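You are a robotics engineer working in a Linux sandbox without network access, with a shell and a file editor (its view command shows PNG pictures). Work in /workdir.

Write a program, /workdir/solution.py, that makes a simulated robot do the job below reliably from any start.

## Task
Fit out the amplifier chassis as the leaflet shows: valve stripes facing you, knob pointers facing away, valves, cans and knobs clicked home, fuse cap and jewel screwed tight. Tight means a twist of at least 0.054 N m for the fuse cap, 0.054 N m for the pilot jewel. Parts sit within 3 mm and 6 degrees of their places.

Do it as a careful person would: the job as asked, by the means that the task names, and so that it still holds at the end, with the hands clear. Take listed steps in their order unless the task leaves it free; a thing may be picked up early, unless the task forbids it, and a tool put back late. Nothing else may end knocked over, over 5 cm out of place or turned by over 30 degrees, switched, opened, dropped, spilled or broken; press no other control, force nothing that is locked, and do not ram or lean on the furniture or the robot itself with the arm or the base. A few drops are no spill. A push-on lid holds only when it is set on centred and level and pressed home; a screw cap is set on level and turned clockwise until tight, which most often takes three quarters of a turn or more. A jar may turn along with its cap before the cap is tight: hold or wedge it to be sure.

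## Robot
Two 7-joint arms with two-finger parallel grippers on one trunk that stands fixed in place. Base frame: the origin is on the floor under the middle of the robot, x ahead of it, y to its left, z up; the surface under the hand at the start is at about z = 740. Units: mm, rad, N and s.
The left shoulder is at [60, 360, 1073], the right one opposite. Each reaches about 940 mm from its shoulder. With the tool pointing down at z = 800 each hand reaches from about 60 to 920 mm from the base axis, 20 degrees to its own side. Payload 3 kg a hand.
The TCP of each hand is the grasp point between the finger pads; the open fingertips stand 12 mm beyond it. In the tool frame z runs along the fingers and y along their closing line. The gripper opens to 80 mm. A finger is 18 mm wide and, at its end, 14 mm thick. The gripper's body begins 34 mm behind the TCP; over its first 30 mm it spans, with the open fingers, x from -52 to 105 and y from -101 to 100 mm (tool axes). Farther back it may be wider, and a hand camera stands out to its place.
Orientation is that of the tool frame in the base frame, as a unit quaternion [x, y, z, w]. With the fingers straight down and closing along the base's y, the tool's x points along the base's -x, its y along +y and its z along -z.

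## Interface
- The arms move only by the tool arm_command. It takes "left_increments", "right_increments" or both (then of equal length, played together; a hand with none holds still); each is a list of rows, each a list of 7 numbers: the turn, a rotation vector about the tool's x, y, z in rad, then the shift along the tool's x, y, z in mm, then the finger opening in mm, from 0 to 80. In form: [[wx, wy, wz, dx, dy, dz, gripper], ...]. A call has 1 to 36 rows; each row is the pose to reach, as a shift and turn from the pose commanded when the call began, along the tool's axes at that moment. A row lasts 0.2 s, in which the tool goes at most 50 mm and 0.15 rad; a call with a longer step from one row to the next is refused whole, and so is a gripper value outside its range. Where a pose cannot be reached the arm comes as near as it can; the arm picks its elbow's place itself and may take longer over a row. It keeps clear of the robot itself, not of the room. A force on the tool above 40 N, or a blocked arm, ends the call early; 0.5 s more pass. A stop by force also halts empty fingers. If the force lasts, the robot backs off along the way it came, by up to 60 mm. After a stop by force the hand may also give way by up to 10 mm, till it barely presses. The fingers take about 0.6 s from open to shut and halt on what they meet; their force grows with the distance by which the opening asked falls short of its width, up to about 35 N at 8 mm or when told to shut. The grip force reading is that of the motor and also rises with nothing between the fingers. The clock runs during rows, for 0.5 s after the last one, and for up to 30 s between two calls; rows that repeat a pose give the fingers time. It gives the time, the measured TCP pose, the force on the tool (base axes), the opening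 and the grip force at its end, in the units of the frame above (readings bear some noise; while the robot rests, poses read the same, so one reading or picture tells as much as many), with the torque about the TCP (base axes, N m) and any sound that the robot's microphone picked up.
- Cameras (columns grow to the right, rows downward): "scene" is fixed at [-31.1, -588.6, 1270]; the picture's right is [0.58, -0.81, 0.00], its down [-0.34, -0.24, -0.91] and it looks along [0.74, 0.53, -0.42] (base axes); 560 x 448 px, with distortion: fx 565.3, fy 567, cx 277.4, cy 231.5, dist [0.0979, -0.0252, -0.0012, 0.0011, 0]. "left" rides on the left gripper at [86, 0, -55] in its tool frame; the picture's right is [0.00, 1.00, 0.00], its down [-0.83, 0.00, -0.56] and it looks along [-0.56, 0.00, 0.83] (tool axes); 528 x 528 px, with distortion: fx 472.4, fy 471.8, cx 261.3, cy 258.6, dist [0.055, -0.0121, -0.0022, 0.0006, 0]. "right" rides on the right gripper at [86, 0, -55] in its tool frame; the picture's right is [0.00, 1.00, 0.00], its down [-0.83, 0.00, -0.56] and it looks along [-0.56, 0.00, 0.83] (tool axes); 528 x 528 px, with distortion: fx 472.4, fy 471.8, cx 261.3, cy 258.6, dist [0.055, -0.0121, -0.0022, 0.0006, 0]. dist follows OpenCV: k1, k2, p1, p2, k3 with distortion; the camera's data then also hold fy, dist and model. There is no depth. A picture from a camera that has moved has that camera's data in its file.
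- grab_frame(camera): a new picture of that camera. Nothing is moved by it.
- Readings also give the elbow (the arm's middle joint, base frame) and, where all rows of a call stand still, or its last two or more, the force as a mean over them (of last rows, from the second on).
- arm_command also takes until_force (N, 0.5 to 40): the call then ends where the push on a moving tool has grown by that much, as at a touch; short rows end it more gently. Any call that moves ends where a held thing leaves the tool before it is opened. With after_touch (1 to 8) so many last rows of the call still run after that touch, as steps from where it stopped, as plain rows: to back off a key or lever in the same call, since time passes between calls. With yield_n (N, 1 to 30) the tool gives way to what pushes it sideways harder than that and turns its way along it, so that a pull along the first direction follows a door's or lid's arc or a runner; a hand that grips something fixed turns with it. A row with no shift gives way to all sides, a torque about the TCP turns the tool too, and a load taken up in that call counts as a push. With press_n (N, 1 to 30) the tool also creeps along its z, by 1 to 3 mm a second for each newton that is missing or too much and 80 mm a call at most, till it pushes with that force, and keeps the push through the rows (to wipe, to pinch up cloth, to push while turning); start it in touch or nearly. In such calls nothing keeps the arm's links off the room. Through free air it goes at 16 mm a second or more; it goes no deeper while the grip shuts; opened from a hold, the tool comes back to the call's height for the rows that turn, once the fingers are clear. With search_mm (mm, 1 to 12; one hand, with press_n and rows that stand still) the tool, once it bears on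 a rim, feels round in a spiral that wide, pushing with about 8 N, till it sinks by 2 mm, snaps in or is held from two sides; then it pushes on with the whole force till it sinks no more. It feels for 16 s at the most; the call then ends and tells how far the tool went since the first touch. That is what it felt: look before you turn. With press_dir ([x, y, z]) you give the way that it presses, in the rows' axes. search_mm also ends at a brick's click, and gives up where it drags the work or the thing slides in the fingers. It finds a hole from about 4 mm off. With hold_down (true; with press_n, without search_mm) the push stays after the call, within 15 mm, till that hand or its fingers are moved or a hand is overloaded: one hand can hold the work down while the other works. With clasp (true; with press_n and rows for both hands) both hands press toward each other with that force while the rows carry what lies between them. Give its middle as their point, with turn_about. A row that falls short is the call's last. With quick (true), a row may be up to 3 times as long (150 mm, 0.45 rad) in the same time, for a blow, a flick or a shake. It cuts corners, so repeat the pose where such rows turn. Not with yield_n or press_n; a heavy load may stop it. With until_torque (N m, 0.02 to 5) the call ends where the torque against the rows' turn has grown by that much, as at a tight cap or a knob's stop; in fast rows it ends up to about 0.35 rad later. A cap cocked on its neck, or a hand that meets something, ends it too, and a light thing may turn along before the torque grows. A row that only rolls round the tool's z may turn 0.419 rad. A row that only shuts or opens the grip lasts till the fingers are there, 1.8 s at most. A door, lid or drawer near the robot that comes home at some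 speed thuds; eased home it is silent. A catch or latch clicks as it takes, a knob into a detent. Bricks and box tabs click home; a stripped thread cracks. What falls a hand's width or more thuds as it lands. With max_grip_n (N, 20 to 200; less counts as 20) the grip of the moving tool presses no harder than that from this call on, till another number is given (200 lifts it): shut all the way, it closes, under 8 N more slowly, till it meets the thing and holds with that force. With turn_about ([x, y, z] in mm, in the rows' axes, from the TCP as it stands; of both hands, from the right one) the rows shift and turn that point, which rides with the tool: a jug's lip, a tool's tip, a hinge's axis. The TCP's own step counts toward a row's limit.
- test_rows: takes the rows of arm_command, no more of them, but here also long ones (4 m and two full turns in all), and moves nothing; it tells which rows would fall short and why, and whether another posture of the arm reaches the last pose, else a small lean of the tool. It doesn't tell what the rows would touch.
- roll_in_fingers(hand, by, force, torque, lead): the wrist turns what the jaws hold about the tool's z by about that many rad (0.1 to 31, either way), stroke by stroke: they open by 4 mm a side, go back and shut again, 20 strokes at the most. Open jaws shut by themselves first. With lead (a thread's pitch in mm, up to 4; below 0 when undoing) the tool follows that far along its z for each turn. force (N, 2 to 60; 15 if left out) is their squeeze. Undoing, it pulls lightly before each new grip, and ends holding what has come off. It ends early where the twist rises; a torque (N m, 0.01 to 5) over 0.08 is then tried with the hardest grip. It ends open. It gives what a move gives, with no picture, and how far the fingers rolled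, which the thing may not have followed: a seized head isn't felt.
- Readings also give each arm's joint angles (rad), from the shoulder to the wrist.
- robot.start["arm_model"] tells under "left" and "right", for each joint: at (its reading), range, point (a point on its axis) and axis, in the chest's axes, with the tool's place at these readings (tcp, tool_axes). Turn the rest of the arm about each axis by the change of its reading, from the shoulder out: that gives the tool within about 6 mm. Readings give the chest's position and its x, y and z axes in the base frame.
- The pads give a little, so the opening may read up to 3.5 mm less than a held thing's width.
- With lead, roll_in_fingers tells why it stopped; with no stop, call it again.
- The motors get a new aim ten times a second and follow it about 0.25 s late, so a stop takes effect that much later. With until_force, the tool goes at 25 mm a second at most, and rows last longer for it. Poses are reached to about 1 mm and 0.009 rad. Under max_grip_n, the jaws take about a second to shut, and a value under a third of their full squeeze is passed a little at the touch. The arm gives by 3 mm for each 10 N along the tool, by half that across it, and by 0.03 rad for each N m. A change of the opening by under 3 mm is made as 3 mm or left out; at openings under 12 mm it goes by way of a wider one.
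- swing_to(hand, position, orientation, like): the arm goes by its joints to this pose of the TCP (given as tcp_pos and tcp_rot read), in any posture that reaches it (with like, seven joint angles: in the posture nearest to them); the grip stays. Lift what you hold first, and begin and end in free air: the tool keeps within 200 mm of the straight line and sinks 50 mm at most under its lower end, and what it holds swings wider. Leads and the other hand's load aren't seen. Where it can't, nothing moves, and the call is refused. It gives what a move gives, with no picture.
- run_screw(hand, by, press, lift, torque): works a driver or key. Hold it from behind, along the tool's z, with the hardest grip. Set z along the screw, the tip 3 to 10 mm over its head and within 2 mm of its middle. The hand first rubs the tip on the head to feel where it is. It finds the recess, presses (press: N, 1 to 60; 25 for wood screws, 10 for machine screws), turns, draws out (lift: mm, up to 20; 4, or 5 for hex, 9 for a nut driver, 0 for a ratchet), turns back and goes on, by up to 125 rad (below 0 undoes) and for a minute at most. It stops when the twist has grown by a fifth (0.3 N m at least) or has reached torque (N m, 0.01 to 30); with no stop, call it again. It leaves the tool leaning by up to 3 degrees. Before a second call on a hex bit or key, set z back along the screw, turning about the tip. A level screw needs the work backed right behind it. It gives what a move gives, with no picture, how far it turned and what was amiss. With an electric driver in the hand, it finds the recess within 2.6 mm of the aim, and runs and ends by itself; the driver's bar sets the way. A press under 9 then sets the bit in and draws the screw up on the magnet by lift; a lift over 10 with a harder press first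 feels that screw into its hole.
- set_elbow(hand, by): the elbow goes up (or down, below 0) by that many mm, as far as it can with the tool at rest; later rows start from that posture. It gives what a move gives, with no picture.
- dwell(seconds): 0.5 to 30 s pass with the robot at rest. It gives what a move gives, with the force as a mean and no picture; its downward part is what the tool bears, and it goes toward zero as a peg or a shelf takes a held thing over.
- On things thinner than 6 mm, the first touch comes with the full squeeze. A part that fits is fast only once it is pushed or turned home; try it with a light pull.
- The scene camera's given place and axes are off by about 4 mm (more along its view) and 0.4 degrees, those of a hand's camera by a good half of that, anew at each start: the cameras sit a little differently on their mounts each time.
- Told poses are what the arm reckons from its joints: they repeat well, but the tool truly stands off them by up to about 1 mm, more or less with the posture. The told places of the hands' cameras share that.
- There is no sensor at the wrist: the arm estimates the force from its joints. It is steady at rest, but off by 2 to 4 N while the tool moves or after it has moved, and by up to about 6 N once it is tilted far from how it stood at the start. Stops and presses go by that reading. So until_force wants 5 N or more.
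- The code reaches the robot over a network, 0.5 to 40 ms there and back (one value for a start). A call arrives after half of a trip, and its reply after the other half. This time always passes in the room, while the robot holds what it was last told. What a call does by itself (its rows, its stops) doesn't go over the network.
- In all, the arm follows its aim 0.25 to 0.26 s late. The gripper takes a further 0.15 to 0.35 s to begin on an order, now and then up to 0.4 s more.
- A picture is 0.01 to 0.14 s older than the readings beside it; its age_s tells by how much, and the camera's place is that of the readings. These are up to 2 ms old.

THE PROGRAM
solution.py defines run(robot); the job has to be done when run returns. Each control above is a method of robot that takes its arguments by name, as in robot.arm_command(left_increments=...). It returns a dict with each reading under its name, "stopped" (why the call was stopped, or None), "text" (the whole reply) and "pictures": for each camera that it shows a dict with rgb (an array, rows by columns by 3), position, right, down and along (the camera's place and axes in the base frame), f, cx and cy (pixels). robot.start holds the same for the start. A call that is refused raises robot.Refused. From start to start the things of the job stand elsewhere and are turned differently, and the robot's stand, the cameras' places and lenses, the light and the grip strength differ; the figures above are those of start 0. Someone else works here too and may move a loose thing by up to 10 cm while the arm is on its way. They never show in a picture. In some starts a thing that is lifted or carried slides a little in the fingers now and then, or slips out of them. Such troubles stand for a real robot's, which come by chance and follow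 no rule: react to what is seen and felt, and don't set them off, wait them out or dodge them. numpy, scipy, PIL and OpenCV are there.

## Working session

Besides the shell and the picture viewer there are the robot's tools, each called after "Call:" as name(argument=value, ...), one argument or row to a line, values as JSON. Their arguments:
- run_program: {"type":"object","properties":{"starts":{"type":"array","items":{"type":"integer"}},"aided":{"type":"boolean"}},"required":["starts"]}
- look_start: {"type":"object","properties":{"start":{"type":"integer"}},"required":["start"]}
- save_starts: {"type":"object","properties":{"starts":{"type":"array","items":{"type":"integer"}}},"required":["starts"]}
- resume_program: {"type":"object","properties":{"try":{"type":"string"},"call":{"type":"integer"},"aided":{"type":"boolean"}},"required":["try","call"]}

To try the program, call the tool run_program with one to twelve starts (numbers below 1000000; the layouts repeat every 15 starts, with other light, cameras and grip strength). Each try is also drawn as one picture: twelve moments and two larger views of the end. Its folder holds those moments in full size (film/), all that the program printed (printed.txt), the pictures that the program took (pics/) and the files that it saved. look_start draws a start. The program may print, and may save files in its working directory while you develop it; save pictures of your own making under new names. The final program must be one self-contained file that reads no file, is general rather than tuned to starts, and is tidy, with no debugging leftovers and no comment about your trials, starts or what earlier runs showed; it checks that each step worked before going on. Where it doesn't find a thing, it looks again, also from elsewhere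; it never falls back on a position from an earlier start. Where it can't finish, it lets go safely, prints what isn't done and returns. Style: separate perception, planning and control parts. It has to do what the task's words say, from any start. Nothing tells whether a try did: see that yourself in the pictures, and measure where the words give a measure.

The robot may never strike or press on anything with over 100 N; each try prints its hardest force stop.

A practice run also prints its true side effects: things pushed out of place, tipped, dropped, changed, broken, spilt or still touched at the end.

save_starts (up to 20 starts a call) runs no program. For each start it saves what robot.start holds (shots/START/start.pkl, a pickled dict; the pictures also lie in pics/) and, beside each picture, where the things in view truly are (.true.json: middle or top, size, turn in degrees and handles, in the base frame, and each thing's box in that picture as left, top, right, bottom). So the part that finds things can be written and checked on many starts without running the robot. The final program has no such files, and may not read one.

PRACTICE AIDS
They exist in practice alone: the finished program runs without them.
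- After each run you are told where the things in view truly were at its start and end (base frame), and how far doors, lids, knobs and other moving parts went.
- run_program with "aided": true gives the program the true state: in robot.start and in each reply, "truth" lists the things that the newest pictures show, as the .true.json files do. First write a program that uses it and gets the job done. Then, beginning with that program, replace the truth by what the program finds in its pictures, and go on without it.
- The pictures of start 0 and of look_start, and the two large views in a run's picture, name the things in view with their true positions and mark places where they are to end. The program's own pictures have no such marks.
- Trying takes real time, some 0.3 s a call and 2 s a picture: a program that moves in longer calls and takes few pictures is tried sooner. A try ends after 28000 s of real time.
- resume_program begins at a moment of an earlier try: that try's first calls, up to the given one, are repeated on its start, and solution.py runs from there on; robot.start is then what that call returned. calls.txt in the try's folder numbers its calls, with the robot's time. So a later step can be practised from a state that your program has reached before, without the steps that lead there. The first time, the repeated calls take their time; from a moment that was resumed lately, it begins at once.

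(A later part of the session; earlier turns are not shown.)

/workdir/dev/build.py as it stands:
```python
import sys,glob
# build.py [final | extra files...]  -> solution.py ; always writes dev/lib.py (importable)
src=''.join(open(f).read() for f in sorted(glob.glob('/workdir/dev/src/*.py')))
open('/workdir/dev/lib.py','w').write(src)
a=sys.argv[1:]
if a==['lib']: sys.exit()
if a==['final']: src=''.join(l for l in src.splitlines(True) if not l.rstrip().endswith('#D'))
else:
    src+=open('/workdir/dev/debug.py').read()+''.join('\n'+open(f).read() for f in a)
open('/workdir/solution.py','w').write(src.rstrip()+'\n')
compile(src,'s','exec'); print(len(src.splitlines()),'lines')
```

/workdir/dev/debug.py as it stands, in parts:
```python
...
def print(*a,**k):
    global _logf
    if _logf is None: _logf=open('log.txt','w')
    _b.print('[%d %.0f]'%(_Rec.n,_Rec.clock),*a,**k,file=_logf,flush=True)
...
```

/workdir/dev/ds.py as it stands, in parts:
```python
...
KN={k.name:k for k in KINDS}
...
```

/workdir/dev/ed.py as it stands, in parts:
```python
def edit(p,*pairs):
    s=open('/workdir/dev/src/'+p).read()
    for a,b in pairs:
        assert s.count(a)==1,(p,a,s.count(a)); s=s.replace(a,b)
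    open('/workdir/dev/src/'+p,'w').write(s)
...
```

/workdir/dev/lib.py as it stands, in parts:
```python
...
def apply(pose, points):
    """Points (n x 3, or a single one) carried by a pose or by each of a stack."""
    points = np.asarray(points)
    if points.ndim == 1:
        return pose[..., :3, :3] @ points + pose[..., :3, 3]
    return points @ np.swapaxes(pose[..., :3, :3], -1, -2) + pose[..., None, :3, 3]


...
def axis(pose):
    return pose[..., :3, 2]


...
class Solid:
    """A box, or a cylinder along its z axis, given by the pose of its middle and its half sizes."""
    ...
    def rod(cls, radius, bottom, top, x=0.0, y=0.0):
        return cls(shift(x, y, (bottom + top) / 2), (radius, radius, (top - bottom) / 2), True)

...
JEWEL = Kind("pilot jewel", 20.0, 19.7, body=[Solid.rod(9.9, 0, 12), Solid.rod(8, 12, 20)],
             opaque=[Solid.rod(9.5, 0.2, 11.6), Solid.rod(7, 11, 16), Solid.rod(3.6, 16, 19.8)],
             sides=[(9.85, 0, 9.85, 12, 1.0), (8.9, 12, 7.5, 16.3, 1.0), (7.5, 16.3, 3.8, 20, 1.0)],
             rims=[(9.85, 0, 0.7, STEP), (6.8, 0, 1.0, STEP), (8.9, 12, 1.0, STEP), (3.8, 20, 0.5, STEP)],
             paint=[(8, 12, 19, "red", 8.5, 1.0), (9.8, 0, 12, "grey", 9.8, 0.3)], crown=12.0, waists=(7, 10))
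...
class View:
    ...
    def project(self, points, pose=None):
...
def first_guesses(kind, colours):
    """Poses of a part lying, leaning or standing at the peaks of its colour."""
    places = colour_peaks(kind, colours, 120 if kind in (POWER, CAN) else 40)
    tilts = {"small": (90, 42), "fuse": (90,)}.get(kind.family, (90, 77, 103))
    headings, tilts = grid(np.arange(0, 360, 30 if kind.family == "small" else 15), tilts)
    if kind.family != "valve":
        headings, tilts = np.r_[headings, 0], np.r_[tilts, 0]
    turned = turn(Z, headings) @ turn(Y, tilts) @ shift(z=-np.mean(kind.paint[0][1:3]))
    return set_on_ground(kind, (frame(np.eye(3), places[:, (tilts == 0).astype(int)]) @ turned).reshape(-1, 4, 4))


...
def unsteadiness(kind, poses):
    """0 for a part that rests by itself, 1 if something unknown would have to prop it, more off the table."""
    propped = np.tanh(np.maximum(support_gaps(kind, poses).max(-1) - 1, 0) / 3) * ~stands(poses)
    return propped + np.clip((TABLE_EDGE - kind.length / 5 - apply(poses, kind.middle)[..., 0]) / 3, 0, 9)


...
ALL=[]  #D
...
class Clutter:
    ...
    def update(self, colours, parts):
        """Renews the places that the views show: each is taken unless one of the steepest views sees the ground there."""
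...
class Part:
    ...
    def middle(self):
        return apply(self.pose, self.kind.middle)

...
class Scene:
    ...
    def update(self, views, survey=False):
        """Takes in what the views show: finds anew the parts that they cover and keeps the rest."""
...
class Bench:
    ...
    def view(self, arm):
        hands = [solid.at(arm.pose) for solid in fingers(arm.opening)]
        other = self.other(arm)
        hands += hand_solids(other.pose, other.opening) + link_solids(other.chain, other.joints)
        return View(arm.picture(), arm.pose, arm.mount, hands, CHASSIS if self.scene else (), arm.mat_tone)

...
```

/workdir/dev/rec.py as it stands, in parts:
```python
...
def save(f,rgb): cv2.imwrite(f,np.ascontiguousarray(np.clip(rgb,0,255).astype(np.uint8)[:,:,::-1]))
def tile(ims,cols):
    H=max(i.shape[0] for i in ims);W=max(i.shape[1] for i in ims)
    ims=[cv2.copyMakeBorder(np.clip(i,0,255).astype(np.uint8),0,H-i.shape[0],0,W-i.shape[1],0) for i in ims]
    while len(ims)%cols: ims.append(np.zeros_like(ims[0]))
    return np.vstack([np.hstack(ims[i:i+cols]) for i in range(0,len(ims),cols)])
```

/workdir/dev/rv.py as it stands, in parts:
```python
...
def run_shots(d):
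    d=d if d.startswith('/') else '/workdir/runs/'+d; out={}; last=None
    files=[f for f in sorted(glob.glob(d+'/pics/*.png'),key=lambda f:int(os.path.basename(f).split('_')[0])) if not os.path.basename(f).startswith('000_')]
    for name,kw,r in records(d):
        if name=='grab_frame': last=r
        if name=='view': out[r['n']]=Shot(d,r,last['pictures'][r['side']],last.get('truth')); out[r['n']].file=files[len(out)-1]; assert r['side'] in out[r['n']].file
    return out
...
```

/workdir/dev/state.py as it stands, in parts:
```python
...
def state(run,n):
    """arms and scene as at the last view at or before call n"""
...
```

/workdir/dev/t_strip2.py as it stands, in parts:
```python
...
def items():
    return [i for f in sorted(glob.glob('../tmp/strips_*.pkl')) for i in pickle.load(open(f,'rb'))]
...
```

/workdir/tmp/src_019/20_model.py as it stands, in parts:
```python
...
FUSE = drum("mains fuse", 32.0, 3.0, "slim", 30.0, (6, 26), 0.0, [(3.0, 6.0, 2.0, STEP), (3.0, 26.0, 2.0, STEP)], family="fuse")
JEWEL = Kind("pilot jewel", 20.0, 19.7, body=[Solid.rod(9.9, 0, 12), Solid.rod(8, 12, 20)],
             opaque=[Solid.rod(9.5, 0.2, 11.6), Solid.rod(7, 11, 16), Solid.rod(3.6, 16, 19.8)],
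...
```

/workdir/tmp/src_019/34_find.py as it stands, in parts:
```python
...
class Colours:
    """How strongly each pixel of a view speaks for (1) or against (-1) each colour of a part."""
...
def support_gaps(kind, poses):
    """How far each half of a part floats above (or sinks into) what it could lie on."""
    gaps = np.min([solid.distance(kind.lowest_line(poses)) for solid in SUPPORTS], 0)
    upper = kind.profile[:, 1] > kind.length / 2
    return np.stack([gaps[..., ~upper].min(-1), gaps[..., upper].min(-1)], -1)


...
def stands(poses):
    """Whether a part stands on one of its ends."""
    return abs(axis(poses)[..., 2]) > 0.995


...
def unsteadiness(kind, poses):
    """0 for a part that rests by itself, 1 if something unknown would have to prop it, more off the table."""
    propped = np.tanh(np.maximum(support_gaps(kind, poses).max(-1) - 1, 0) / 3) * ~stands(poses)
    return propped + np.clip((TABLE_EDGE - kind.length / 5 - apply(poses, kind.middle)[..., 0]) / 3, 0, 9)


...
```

```bash
cd /workdir/dev; python3 - <<'E'
import glob,re,collections
c=collections.Counter(); big=[]
for f in sorted(glob.glob('/workdir/runs/01[5-9]*/log.txt')):
    n=0; kind=''
    for l in open(f):
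        if '=====' in l or 'PICK' in l:
            if n: c[n]+=1
            if n>5: big.append((f.split('/')[3],kind,n,l.split()[0]))
            n=0
            if '=====' in l: kind=l.split('=====')[1][:10]
        if ' visits ' in l: n+=1
print(sorted(c.items())); print(big)
E
bash lg.sh 019_start141 670 830 | cut -c1-200; cat src/44_moves.py
```

```text
[(1, 55), (2, 55), (3, 29), (4, 12), (5, 8), (6, 4), (7, 5), (8, 1), (10, 2), (13, 2), (23, 1)]
[('017_start122', ' power val', 10, '[178'), ('017_start122', ' power val', 6, '[329'), ('017_start123', ' preamp va', 6, '[437'), ('017_start125', ' power val', 13, '[313'), ('017_start125', ' power val', 8, '[403'), ('017_start127', ' preamp va', 13, '[529'), ('017_start128', ' power val', 23, '[289'), ('017_start128', ' power val', 6, '[431'), ('019_start132', ' power val', 6, '[164'), ('019_start132', ' power val', 10, '[296'), ('019_start134', ' power val', 7, '[296'), ('019_start136', ' power val', 7, '[276'), ('019_start137', ' power val', 7, '[304'), ('019_start138', ' preamp va', 7, '[481'), ('019_start139', ' power val', 7, '[192')]
[670 1267] grip right 1 agree 0.52 moved [-5.7  2.   1.2] 16.5 deg s31 p-1 r-60
[674 1272] touch at -0.6 nudge (-1, 0) [1.8 4.1 2.7]
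[677 1275] SEATED mains fuse at (-10, -150) agree 0.40 off [-0.4 -0.2 -0.2] tilt 0.2 yaw -0.0
[677 1275] ===== pilot jewel at (-72, -150)
[681 1284] PICK None
[681 1284] DRAG ('right', array([  89.5, -417.7,  -33.3]), array([ 134.4, -419.2,  -33.3]))
[696 1319] pilot jewel at (-72, -150): the pilot jewel is not where it was
[725 1373] elbow left rise 17 off [-0.73, -0.08, 0.69, -0.02, 0.2, 0.06, -0.19] moved [0.3, 0.11]
[727 1374] elbow left rise 9 off [-0.73, -0.08, 0.69, -0.01, 0.2, 0.06, -0.19] moved [0.22, 0.11]
[737 1399] elbow left rise 11 off [-0.15, 0.0, 0.16, -0.0, -0.05, 0.03, 0.03] moved [0.58, 0.16]
[742 1405] pilot jewel at (-72, -150): the pilot jewel is not where it was
[744 1413] elbow left rise 16 off [0.14, -0.01, -0.11, 0.0, -0.06, -0.0, 0.06] moved [0.45, 0.38]
[746 1418] elbow right rise 14 off [-0.2, -0.0, 0.19, 0.0, 0.03, -0.01, -0.03] moved [0.77, 0.11]
[755 1429] elbow right rise 24 off [0.08, 0.0, -0.06, 0.0, -0.04, -0.0, 0.04] moved [0.64, 0.0]
[757 1434] elbow left rise 38 off [-0.11, -0.0, 0.1, 0.0, 0.04, -0.01, -0.03] moved [0.1, 0.14]
[760 1437] elbow left rise 17 off [0.08, -0.0, -0.09, -0.0, -0.07, 0.0, 0.06] moved [0.44, 0.26]
[770 1460] elbow right rise 11 off [-0.08, 0.0, 0.11, -0.0, -0.08, 0.01, 0.05] moved [0.22, 0.2]
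[771 1460] PICK None
[771 1460] DRAG ('right', array([ 109. , -429.6,  -26.5]), array([ 142.9, -423.4,  -26.5]))
[786 1492] pilot jewel at (-72, -150): the pilot jewel is not where it was
[826 1567] elbow right rise 13 off [-0.04, 0.0, 0.05, 0.0, 0.02, -0.01, -0.02] moved [0.45, 0.28]


# =============================================================================
# Planning: lifting, dragging and setting down
# =============================================================================

def inset(points, level):
    """How far points lie inside the outline of what has its top at this level."""
    support = min(SUPPORTS, key=lambda solid: abs(origin(solid.pose)[2] + solid.half[2] - level))
    return (support.half[:2] - abs(points - origin(support.pose))[..., :2]).min(-1)


def plan_lift(arm, obstacles):
    """The way up for a part just taken: straight, but out from under what overhangs it and in from the table's edge."""
    part, (distances, headings, heights) = arm.part, grid((0, 20, 40, 70), np.arange(0, 360, 30), (7, 22))
    keep = ((distances > 0) | (headings == 0)) & ((heights > 20) | ~stands(part.pose) | (part.kind.family == "small"))
    asides, out = circle(distances[keep, None], headings[keep]), heights[keep, None] * Z
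    corners = np.stack([0 * out, out, asides + out + 8 * Z, asides + 70 * Z], 1)
    ways = shift(*np.moveaxis(corners, -1, 0)) @ arm.pose
    legs = blend(ways[:, 1:3, None], ways[:, 2:, None], np.linspace(0, 1, 7))
    room, overhead = (clearance(legs.reshape(-1, 4, 4), moving_points(arm), solids, 10).reshape(legs.shape[:3])
                      for solids in (obstacles, [LEAFLET]))
    squeeze = np.maximum(min(room[0, 0, 0] - 1, 4) - room.min((1, 2)), 0) + np.maximum(4 - overhead[:, 1].min(1), 0)
    brink = np.maximum(TABLE_EDGE + 100 - (part.middle + asides)[:, 0], 0)
    order = np.argsort(length(asides) / 25 + out[:, 2] / 50 + 3 * squeeze + brink / 10)
    return next((ways[i] for i in order if arm.chain.follow(np.concatenate([ways[i, :1], *legs[i]]), arm.joints) is not None), ways[0])


def free_drags(part, obstacles):
    """Moves (along and across its axis) that a part can make on the ground, the shortest first, and their frame."""
    about = frame_along(Z, axis(part.pose), part.middle)
    distances, level, moves = np.arange(0.0, 170.0, 4.0), ground_level(part.middle), []
    for direction in circle(1, np.add.outer((0, 180), (0, -7, 7, -15, 15, -30, 30, -60, 60, 90)).ravel()):
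        steps = distances[:, None] * (about[:3, :3] @ direction)
        room = clearance(shift(*(steps + 2.5 * Z).T) @ part.pose, part.kind.points, obstacles, 5)
        inside = inset(part.middle + steps, level)
        free = np.logical_and.accumulate((room > min(room[0], 0) - 1.5) & (inside > min(inside[0], 18) - 1))
        moves += [distances[i] * direction for i in (3, 5, 8, 11, 15, 20, 26, 33, 42) if free[i]]
    return sorted(moves, key=lambda move: length(move * [1, 1.6, 0])), about


def plan_drag(arms, part, obstacles):
    """How to drag a part with the shut fingers to where it can be picked: an arm and tool poses, or None.

    Across its axis the part rolls, and goes half as far as the fingers: so it is moved only a little at a time."""
    moves, about = free_drags(part, obstacles)
    best_cost, best = np.inf, None
    for move in moves:
        cost = length(move) / 25
        if cost > best_cost - 1.5:
            break
        cost += clear_grasps(Part(part.kind, shift(*about[:3, :3] @ move) @ part.pose), obstacles)[2].min(initial=np.inf)
        if cost < best_cost:
            whole = move * min(1, 13 / max(abs(move[1]), 1e-6))
            strokes = (plan_drag_stroke(arms, part, about, share * whole, obstacles) for share in (1, 0.6, 0.3) if share * length(whole) > 9)
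            stroke = next(filter(None, strokes), None)
            best_cost, best = (cost, stroke) if stroke else (best_cost, best)
    return best


def plan_drag_stroke(arms, part, about, move, obstacles):
    """The arm that best drags a part by this move, and its poses at the start and at the end; or None."""
    shares = np.array([0, -0.25, 0.25, *(part.kind is FUSE) * [-0.45, 0.45, -0.6, 0.6]])
    offset, yaw, lean = grid(shares * part.kind.length, np.arange(0, 360, 15), (0, -20, 20))
    spots = apply(part.pose, part.kind.middle + offset[:, None] * Z) + Z * part.kind.width / 2 - about[:3, 1] * move[1] / 2
    starts = shift(*spots.T) @ turn(Z, yaw) @ turn(Y, lean) @ FLIP @ shift(z=-12)
    travel = about[:3, :3] @ (move * [1, 2, 0])
    room = np.min([hand_room(shift(*travel * done) @ starts, 0, obstacles) for done in np.linspace(0, 1, 5)], 0)
    cost = 12 / np.maximum(room, 0.1) + abs(offset) / 15 + abs(lean) / 20
    best_cost, best, starts, cost = np.inf, None, starts[room > 2], cost[room > 2]
    for arm in arms if len(starts) else ():
        total = cost + postures(arm, starts, obstacles, shift(z=STANDOFF) @ starts, shift(*travel) @ starts)[1]
        if total.min() < best_cost:
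            best_cost, best = total.min(), (arm, starts[total.argmin()], shift(*travel) @ starts[total.argmin()])
    return best


def resting_poses(part, obstacles):
    """Ways to leave the held part, the handiest first: upright if the grip allows it, lying, or with one end raised.

    Each is a stack of poses in the open, with their costs."""
    kind, tool = part.kind, inverse(part.grip)
    others = [solid for solid in obstacles if solid not in (TABLE, MAT)]
    spots = np.stack(grid(np.arange(-140, 221, 20), np.arange(-340, 341, 20), [MAT_LEVEL]), -1)
    spots = spots[cloud_clearance(spots[:, None] + 12 * Z, others, 50) > kind.width / 2 + 12]
    yaws = turn(Z, np.arange(0, 360, 30))

    def spread(attitude):
        poses = (shift(*spots.T)[:, None] @ yaws @ attitude).reshape(-1, 4, 4)
        room = np.minimum(clearance(poses, kind.points, others, 70), inset(apply(poses, [0 * Z, kind.length * Z]), MAT_LEVEL).min(1) + 5)
        return poses[room > 12], 40 / room[room > 12]

    for _, attitude in upright_attitudes(kind, tool):
        holders = holder_poses(kind)
        if len(holders):
            holders = holders[clearance(shift(z=18) @ holders, kind.points, obstacles) > 1]
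            yield (holders[:, None] @ yaws).reshape(-1, 4, 4), np.zeros(len(yaws) * len(holders))
        else:
            yield spread(attitude)
    for _, attitude in lying_attitudes(kind, tool):
        yield spread(attitude)


def plan_set_down(arm, arms, obstacles, effort):
    """The pose at which the held part is best left to be picked up again (if effort is given), or None."""
    part, others = arm.part, [solid for solid in obstacles if solid not in (TABLE, MAT)]
    for poses, costs in resting_poses(part, obstacles):
        tools = poses @ inverse(part.grip)
        clear = clearance(tools, HAND_POINTS, [TABLE, MAT], 6) > 3
        clear[clear] = clearance(tools[clear], finger_points(round(part.kind.width + PLAY)), [MAT], 2) > -4
        clear[clear] = approach_room(tools[clear], part.kind.width + PLAY, others, floor=5) > 5
        if clear.any():
            poses, tools = poses[clear], tools[clear]
            costs = costs[clear] + postures(arm, tools, obstacles, shift(z=STANDOFF) @ tools, tools @ shift(z=-STANDOFF))[1]
            if np.isfinite(costs).any():
                return best_to_pick(part, poses, costs, arms, obstacles, effort) if effort else poses[costs.argmin()]
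    return None


def best_to_pick(part, poses, costs, arms, obstacles, effort):
    """Of some cheap and unlike poses for a part, the one from which it is best picked up again."""
    best_cost, best = np.inf, None
    for _ in range(12):
        i = costs.argmin()
        if not np.isfinite(costs[i]) or best_cost < 4:
            break
        pick = plan_pick(arms, Part(part.kind, poses[i], marked=part.marked), obstacles, effort)
        total = pick.cost + 2 * pick.effort if pick else 50
        if total < best_cost:
            best_cost, best = total, poses[i]
        distances, angles = gap(poses[i], poses)
        costs = np.where(angles < 50, costs + np.where(distances < 120, np.inf, 3), costs)
    return best
```

```bash
cd /workdir/dev; export OMP_NUM_THREADS=1; python3 - <<'E'
from rv import *
S=run_shots('019_start141'); print([(n,S[n].side[0]) for n in S if 675<n<800])
for n in (679,681,769,771): 
    if n in S: print(n,[(k,apply(p,KN[k].middle).round(),axis(p).round(2)) for k,p in S[n].loose if 'jewel' in k])
E
rm -f ../tmp/m.png; python3 rv.py 420 3 019_start141 679 681 690 692 694 696 769 771 780
```

```text
[(677, 'r'), (679, 'r'), (681, 'r'), (690, 'r'), (692, 'r'), (694, 'r'), (696, 'r'), (698, 'r'), (700, 'r'), (702, 'r'), (704, 'r'), (707, 'l'), (709, 'l'), (711, 'l'), (713, 'l'), (716, 'r'), (718, 'r'), (720, 'r'), (722, 'r'), (726, 'l'), (729, 'l'), (731, 'l'), (733, 'l'), (735, 'l'), (738, 'l'), (740, 'l'), (742, 'l'), (747, 'r'), (749, 'r'), (751, 'r'), (753, 'r'), (758, 'l'), (761, 'l'), (763, 'l'), (765, 'l'), (768, 'r'), (771, 'r'), (780, 'r'), (782, 'r'), (784, 'r'), (786, 'r'), (788, 'r'), (790, 'r'), (792, 'r'), (794, 'r'), (797, 'l'), (799, 'l')]
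679 [('pilot jewel', array([  90., -420.,  -55.]), array([ 0.97,  0.25, -0.04]))]
681 [('pilot jewel', array([  90., -420.,  -55.]), array([ 0.97,  0.25, -0.04]))]
771 [('pilot jewel', array([ 110., -422.,  -52.]), array([-0.48,  0.42, -0.77]))]Traceback (most recent call last):
  File "/workdir/dev/rv.py", line 38, in <module>
    s=S[int(a)]; v=s.view(); k=p=None
      ~^^^^^^^^
KeyError: 769
```

```bash
cd /workdir/dev; export OMP_NUM_THREADS=1; rm -f ../tmp/m.png; python3 rv.py 420 3 019_start141 679 681 690 692 694 768 771 780 782
```

```text
(no output)
```

View /workdir/tmp/m.png

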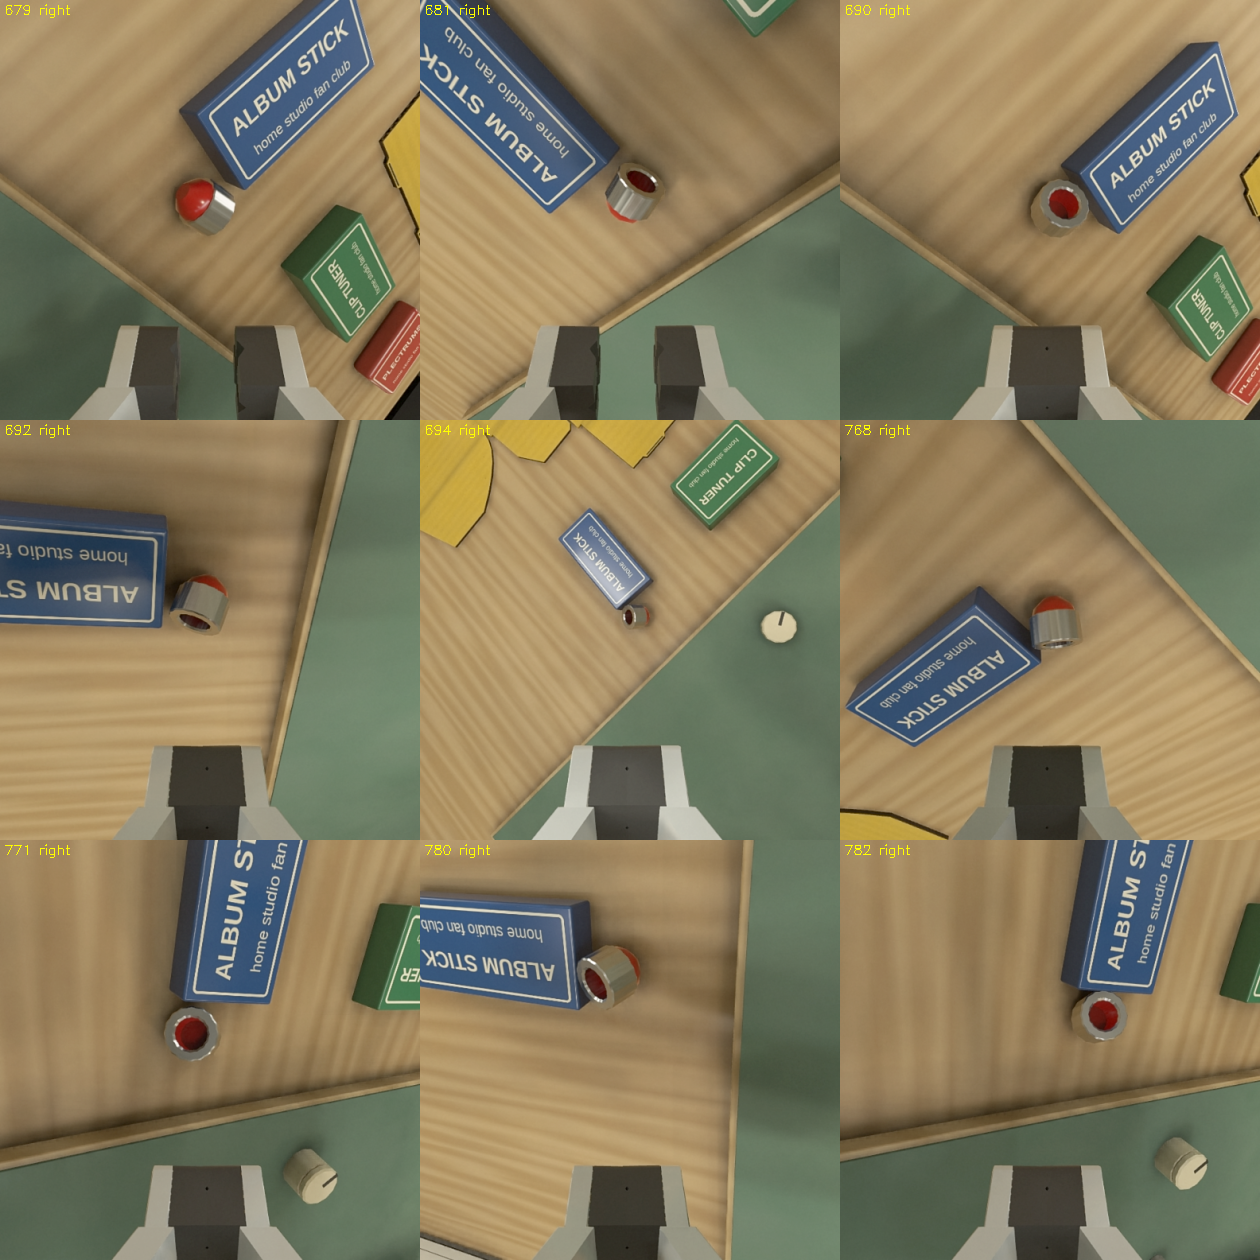

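```bash
cd /workdir/dev; export OMP_NUM_THREADS=1; grep -n "loose" ../runs/019_start141/log.txt | head -2 | cut -c1-600;  grep -n "loose" ../runs/017_start126/log.txt | head -1 | cut -c1-600; cat > t_dome.py <<'E'
from state import *
import lib,sys,time
run='019_start141'; S=run_shots(run)
ns=sorted(S)
groups=[(690,692),(694,696),(768,771),(780,782),(784,786),(698,700,702,704),(716,718,720,722),(747,749,751,753),(788,790,792,794)]
for g in groups:
    b=state(run,g[0]); sc=b.scene; lib.ALL.clear()
    if len(g)>2: sc.loose=[p for p in sc.loose if p.kind is not JEWEL]
    t=time.process_time(); fresh=sc.update([S[n].view() for n in g],survey=len(g)>2)
    js=sorted([s for s in lib.ALL if s.kind is JEWEL],key=lambda s:-s.score)[:3]
    print(g,[(p.middle.round(),axis(p.pose).round(2)) for p in fresh if p.kind is JEWEL],'%.0fs'%(time.process_time()-t))
    for s in js: print('      ',apply(s.pose,JEWEL.middle).round(),axis(s.pose).round(2),'col %.2f edg %.2f unst %.2f score %.2f'%(s.colour,s.edges,unsteadiness(JEWEL,s.pose),s.score))
E
python3 t_dome.py; PYTHONPATH=. python3 - <<'E'
from ed import *
edit('34_find.py',('{"small": (90, 42), "fuse": (90,)}','{"small": (90, 42, 138), "fuse": (90,)}'))
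E
python3 build.py lib; echo ------; python3 t_dome.py
```

```text
5:[50 81] loose [('screc', 147, -244), ('screc', -57, -409), ('powev', -153, 169), ('preav', 167, 247), ('preav', -180, 23), ('powev', -15, 213), ('rectv', 101, 370), ('powev', 9, 428), ('powev', 114, 254), ('fusec', -156, -174), ('piloj', 90, -420), ('poink', 42, -337), ('poink', -130, -348), ('poink', -119, -295), ('poink', -180, -28), ('mainf', 31, -244)]
5:[50 82] loose [('screc', 146, -244), ('screc', -57, -409), ('preav', -180, 23), ('powev', -154, 168), ('preav', 167, 248), ('rectv', 100, 370), ('powev', 8, 428), ('powev', -15, 211), ('fusec', -156, -175), ('piloj', 90, -419), ('poink', -119, -296), ('poink', -133, -347), ('poink', 41, -337), ('poink', -184, -27), ('powev', 113, 254), ('mainf', 31, -244)]
(690, 692) [] 1s
       [-113. -434.  -55.] [-0. -0.  1.] col 0.39 edg 0.39 unst 0.00 score 0.64
       [-113. -434.  -55.] [-0. -0.  1.] col 0.39 edg 0.39 unst 0.00 score 0.64
       [-104. -433.  -55.] [0.64 0.77 0.  ] col 0.48 edg 0.33 unst 0.00 score 0.57
(694, 696) [] 1s
(768, 771) [(array([ 111., -423.,  -52.]), array([-0.5 ,  0.4 , -0.77]))] 2s
       [ 111. -423.  -52.] [-0.5   0.4  -0.77] col 0.24 edg 0.44 unst 0.98 score 0.50
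       [ 111. -423.  -52.] [-0.5   0.4  -0.77] col 0.24 edg 0.44 unst 0.98 score 0.50
       [ 110. -421.  -55.] [ 0.7  -0.69 -0.15] col 0.33 edg 0.27 unst 0.00 score 0.44
(780, 782) [] 1s
       [ 133. -419.  -52.] [-0.5   0.45 -0.74] col 0.11 edg 0.09 unst 0.98 score 0.09
       [ 133. -419.  -52.] [-0.5   0.45 -0.74] col 0.11 edg 0.09 unst 0.98 score 0.09
       [ 135. -419.  -55.] [0. 0. 1.] col -0.18 edg 0.08 unst 0.00 score 0.04
(784, 786) [] 1s
(698, 700, 702, 704) [] 3s
(716, 718, 720, 722) [(array([-28.,  65.,   9.]), array([-0.7 ,  0.71, -0.11]))] 4s
       [-28.  65.   9.] [-0.7   0.71 -0.11] col 0.25 edg 0.23 unst 0.00 score 0.35
       [-28.  65.   9.] [-0.7   0.71 -0.11] col 0.25 edg 0.23 unst 0.00 score 0.35
       [-47.  67.   9.] [ 1.    0.05 -0.02] col 0.15 edg 0.21 unst 0.00 score 0.29
(747, 749, 751, 753) [(array([ 110., -422.,  -52.]), array([-0.52,  0.46, -0.72]))] 4s
       [ 110. -422.  -52.] [-0.52  0.46 -0.72] col 0.52 edg 0.36 unst 0.97 score 0.57
       [ 112. -424.  -55.] [ 0. -0.  1.] col -0.10 edg 0.33 unst 0.00 score 0.33
       [ 168. -154.  -43.] [ 0.98  0.2  -0.02] col 0.16 edg 0.24 unst 0.00 score 0.32
(788, 790, 792, 794) [] 5s
       [-45.  49.   9.] [ 0.94  0.33 -0.12] col 0.21 edg 0.22 unst 0.00 score 0.33
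       [-45.  49.   9.] [ 0.94  0.33 -0.12] col 0.21 edg 0.22 unst 0.00 score 0.33
       [-35.  32.   9.] [ 0.57  0.82 -0.06] col 0.25 edg 0.16 unst 0.00 score 0.29
------
(690, 692) [] 2s
       [-113. -434.  -55.] [-0. -0.  1.] col 0.39 edg 0.39 unst 0.00 score 0.64
       [-113. -434.  -55.] [-0. -0.  1.] col 0.39 edg 0.39 unst 0.00 score 0.64
       [-104. -433.  -55.] [0.64 0.77 0.  ] col 0.48 edg 0.33 unst 0.00 score 0.57
(694, 696) [] 1s
(768, 771) [(array([ 111., -423.,  -52.]), array([-0.5 ,  0.4 , -0.77]))] 2s
       [ 111. -423.  -52.] [-0.5   0.4  -0.77] col 0.24 edg 0.44 unst 0.98 score 0.50
       [ 111. -423.  -52.] [-0.5   0.4  -0.77] col 0.24 edg 0.44 unst 0.98 score 0.50
       [ 116. -426.  -53.] [-0.29  0.24 -0.93] col 0.35 edg 0.36 unst 1.00 score 0.47
(780, 782) [] 1s
       [ 133. -419.  -52.] [-0.5   0.45 -0.74] col 0.11 edg 0.09 unst 0.98 score 0.09
       [ 133. -419.  -52.] [-0.5   0.45 -0.74] col 0.11 edg 0.09 unst 0.98 score 0.09
       [ 135. -419.  -55.] [0. 0. 1.] col -0.18 edg 0.08 unst 0.00 score 0.04
(784, 786) [] 1s
(698, 700, 702, 704) [] 4s
(716, 718, 720, 722) [] 5s
       [-47.  67.   9.] [ 1.    0.05 -0.02] col 0.15 edg 0.21 unst 0.00 score 0.29
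       [-47.  67.   9.] [ 1.    0.05 -0.02] col 0.15 edg 0.21 unst 0.00 score 0.29
       [-31.  66.   9.] [-0.74  0.67 -0.06] col 0.29 edg 0.14 unst 0.00 score 0.28
(747, 749, 751, 753) [(array([ 110., -422.,  -52.]), array([-0.48,  0.42, -0.77]))] 4s
       [ 110. -422.  -52.] [-0.48  0.42 -0.77] col 0.52 edg 0.46 unst 0.98 score 0.66
       [ 110. -421.  -55.] [-0.    0.01 -1.  ] col 0.24 edg 0.29 unst 0.00 score 0.41
       [ 112. -424.  -55.] [ 0. -0.  1.] col -0.10 edg 0.34 unst 0.00 score 0.34
(788, 790, 792, 794) [] 4s
       [-45.  49.   9.] [ 0.94  0.33 -0.12] col 0.21 edg 0.22 unst 0.00 score 0.33
       [-45.  49.   9.] [ 0.94  0.33 -0.12] col 0.21 edg 0.22 unst 0.00 score 0.33
       [-28.  51.   9.] [-0.95  0.3  -0.1 ] col 0.11 edg 0.20 unst 0.00 score 0.26
```

```bash
cd /workdir/dev; export OMP_NUM_THREADS=1; PYTHONPATH=. python3 - <<'E'
from ed import *
edit('20_model.py',('body=[Solid.rod(9.9, 0, 12), Solid.rod(8, 12, 20)],','body=[Solid.rod(9.9, 0, 12), Solid.rod(7.7, 12, 16.3), Solid.rod(4, 16.3, 20)],'))
edit('34_find.py',('''    propped = np.tanh(np.maximum(support_gaps(kind, poses).max(-1) - 1, 0) / 3) * ~stands(poses)
''','''    on_dome = (kind is JEWEL) & (abs(axis(poses)[..., 2] + 0.73) < 0.12)
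    propped = np.tanh(np.maximum(support_gaps(kind, poses).max(-1) - 1, 0) / 3) * ~stands(poses) * ~on_dome
'''))
E
python3 build.py lib; python3 t_dome.py; cat > t_dome2.py <<'E'
from state import *
S=run_shots('019_start141'); ims=[]
for n in (690,692,694,780,782,702):
    v=S[n].view(); c=Colours(v); u=v.project(np.array([112,-423,-54.])).astype(int); h=50 if n not in (694,702) else 25
    sl=(slice(u[1]-h,u[1]+h),slice(u[0]-h,u[0]+h))
    ims.append([cv2.resize(np.uint8(x[sl]),(200,200),interpolation=cv2.INTER_NEAREST) for x in (v.rgb,np.dstack([127+127*c.evidence['red']]*3),np.dstack([127+127*c.evidence['grey']]*3))])
save('/workdir/tmp/m.png',tile([i[k] for k in range(3) for i in ims],6))
E
rm -f ../tmp/m.png; python3 t_dome2.py
```

```text
(690, 692) [] 2s
       [-113. -434.  -55.] [-0. -0.  1.] col 0.40 edg 0.39 unst 0.00 score 0.64
       [-113. -434.  -55.] [-0. -0.  1.] col 0.40 edg 0.39 unst 0.00 score 0.64
       [-113. -434.  -55.] [-0. -0.  1.] col 0.39 edg 0.39 unst 0.00 score 0.64
(694, 696) [] 1s
(768, 771) [(array([ 112., -424.,  -55.]), array([-0.53,  0.35, -0.77]))] 1s
       [ 112. -424.  -55.] [-0.53  0.35 -0.77] col 0.34 edg 0.45 unst 0.00 score 0.62
       [ 112. -424.  -55.] [-0.48  0.35 -0.8 ] col 0.34 edg 0.39 unst 0.00 score 0.56
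       [ 111. -421.  -54.] [ 0.35 -0.4  -0.85] col 0.39 edg 0.29 unst 0.00 score 0.49
(780, 782) [] 1s
       [ 133. -419.  -55.] [-0.47  0.46 -0.75] col 0.11 edg 0.08 unst 0.00 score 0.13
       [ 133. -419.  -55.] [-0.47  0.46 -0.75] col 0.11 edg 0.08 unst 0.00 score 0.13
       [ 135. -419.  -55.] [0. 0. 1.] col -0.18 edg 0.08 unst 0.00 score 0.04
(784, 786) [] 1s
(698, 700, 702, 704) [] 4s
(716, 718, 720, 722) [] 5s
       [-29.  64.   9.] [-0.4   0.92 -0.06] col 0.24 edg 0.17 unst 0.00 score 0.29
       [-29.  64.   9.] [-0.4   0.92 -0.06] col 0.24 edg 0.17 unst 0.00 score 0.29
       [-46.  53.   9.] [ 1.    0.07 -0.03] col -0.02 edg 0.29 unst 0.00 score 0.28
(747, 749, 751, 753) [(array([ 113., -423.,  -55.]), array([-0.53,  0.42, -0.73]))] 4s
       [ 113. -423.  -55.] [-0.53  0.42 -0.73] col 0.52 edg 0.43 unst 0.00 score 0.69
       [ 113. -424.  -56.] [-0.29  0.87 -0.39] col 0.34 edg 0.34 unst 0.00 score 0.51
       [ 112. -424.  -55.] [ 0. -0.  1.] col -0.10 edg 0.34 unst 0.00 score 0.34
(788, 790, 792, 794) [] 4s
       [-45.  49.   9.] [ 0.94  0.33 -0.12] col 0.21 edg 0.22 unst 0.00 score 0.33
       [-45.  49.   9.] [ 0.94  0.33 -0.12] col 0.21 edg 0.22 unst 0.00 score 0.33
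       [-35.  32.   9.] [ 0.57  0.82 -0.06] col 0.25 edg 0.16 unst 0.00 score 0.29
```

View /workdir/tmp/m.png

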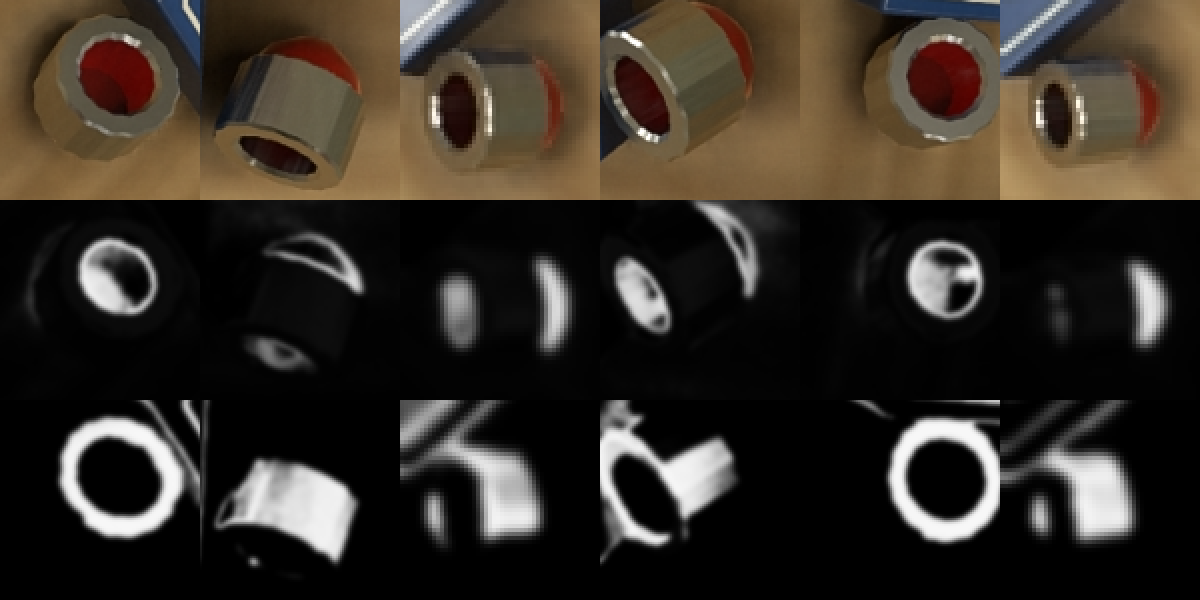

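```bash
cd /workdir/dev; export OMP_NUM_THREADS=1; python3 - <<'E'
from state import *
np.set_printoptions(precision=2,suppress=True)
S=run_shots('019_start141')
for n in (679,690,692,694,780,782,702):
    v=S[n].view(); u=v.project(np.array([112,-423,-54.]) if n>680 else np.array([90,-420,-54.])).astype(int); h=50 if n not in (694,702) else 25
    t=(v.tones-v.mat_tone)[u[1]-h:u[1]+h,u[0]-h:u[0]+h].reshape(-1,3); t=t[t[:,1]>1.0]
    print(n,len(t),*np.percentile(t,[5,25,50,75,95],axis=0).T)
E
cat rundet.sh; sed -n 1,60p t_det.py
```

```text
679 1674 [-1.06 -0.91 -0.81 -0.69 -0.27] [1.13 1.41 1.77 1.89 2.05] [-0.07  0.13  0.2   0.36  0.45]
690 990 [-1.55 -1.41 -1.3  -1.16 -0.83] [1.22 1.62 1.99 2.2  2.37] [-0.    0.07  0.09  0.14  0.29]
692 436 [-1.74 -1.35 -1.14 -0.9  -0.58] [1.04 1.19 1.4  1.59 1.74] [-0.06  0.31  0.49  0.54  0.61]
694 42 [-1.72 -1.63 -1.51 -1.41 -0.58] [1.01 1.04 1.1  1.18 1.27] [-0.1  -0.09 -0.03  0.05  0.27]
780 679 [-1.59 -1.35 -1.15 -0.98 -0.73] [1.06 1.17 1.29 1.44 1.74] [-0.16 -0.11 -0.04  0.31  0.55]
782 981 [-1.68 -1.39 -1.29 -1.2  -0.79] [1.27 1.64 1.78 2.1  2.47] [-0.09  0.03  0.07  0.1   0.17]
702 26 [-0.65 -0.57 -0.54 -0.46 -0.4 ] [1.03 1.08 1.15 1.2  1.29] [0.15 0.19 0.24 0.29 0.32]
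python3 build.py lib; export OMP_NUM_THREADS=1; python3 t_det.py 0 1 2 3 4 5 > ../tmp/a.txt & python3 t_det.py 6 7 8 9 10 11 > ../tmp/b.txt; wait; cat ../tmp/a.txt ../tmp/b.txt
from ds import *
import sys,time
for st in map(int,sys.argv[1:]):
    C,V,T=dataset(st); V=[v for v in V if not v.close]; t0=time.time(); cols=colours_of(V); t1=time.time()
    ALL.clear(); S=ALL
    ch=find_parts(cols,COUNTS,[],True); L=pickle.load(open(f'../tmp/lab{st}.pkl','rb')); out=[]; used=set()
    for n,p,s,t,_ in L:
        k=KN[n]; m=[c for c in ch if c.kind is k and length(apply(c.pose,k.middle)-t['c'])<12]
        if not m:
            b=[c for c in S if c.kind is k and length(apply(c.pose,k.middle)-t['c'])<12]
            out.append('MISS %s %s t%d %s'%(n,t['c'].round(),t['tilt'],['%.2f/%.2f'%(c.colour,c.edges) for c in b][:2])); continue
        c=m[0]; used.add(id(c)); e=apply(c.pose,k.middle)-t['c']; a=angle_between(axis(c.pose),axis(p))
        if k in (CAN,KNOB,CAP,FUSE): a=min(a,180-a)
        if length(e)>3.5 or a>8 or (c.score<0.52 and k is not FUSE): out.append('%s %s t%d e%s a%.0f c%.2f e%.2f'%(n,t['c'].round(),t['tilt'],e.round(1),a,c.colour,c.edges))
    for c in ch:
        if id(c) not in used and not (c.kind is JEWEL and c.score>0.7): out.append('EXTRA %s %s c%.2f e%.2f'%(c.kind.name,apply(c.pose,c.kind.middle).round(),c.colour,c.edges))
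    more=sorted([s for s in S if all(length(apply(s.pose,s.kind.middle)-apply(c.pose,c.kind.middle))>30 for c in ch)],key=lambda s:-s.score)
    out.append('rivals '+' '.join('%s%s%.2f/%.2f'%(c.kind.name[:7],apply(c.pose,c.kind.middle)[:2].astype(int),c.colour,c.edges) for c in [c for c in more if c not in ch][:2]))
    print(st,'%.1f %.1f'%(t1-t0,time.time()-t1),'\n   '.join(out),flush=True)
    pickle.dump([(c.kind.name,c.pose,c.colour,c.edges) for c in ch],open(f'../tmp/det{st}.pkl','wb'))
```

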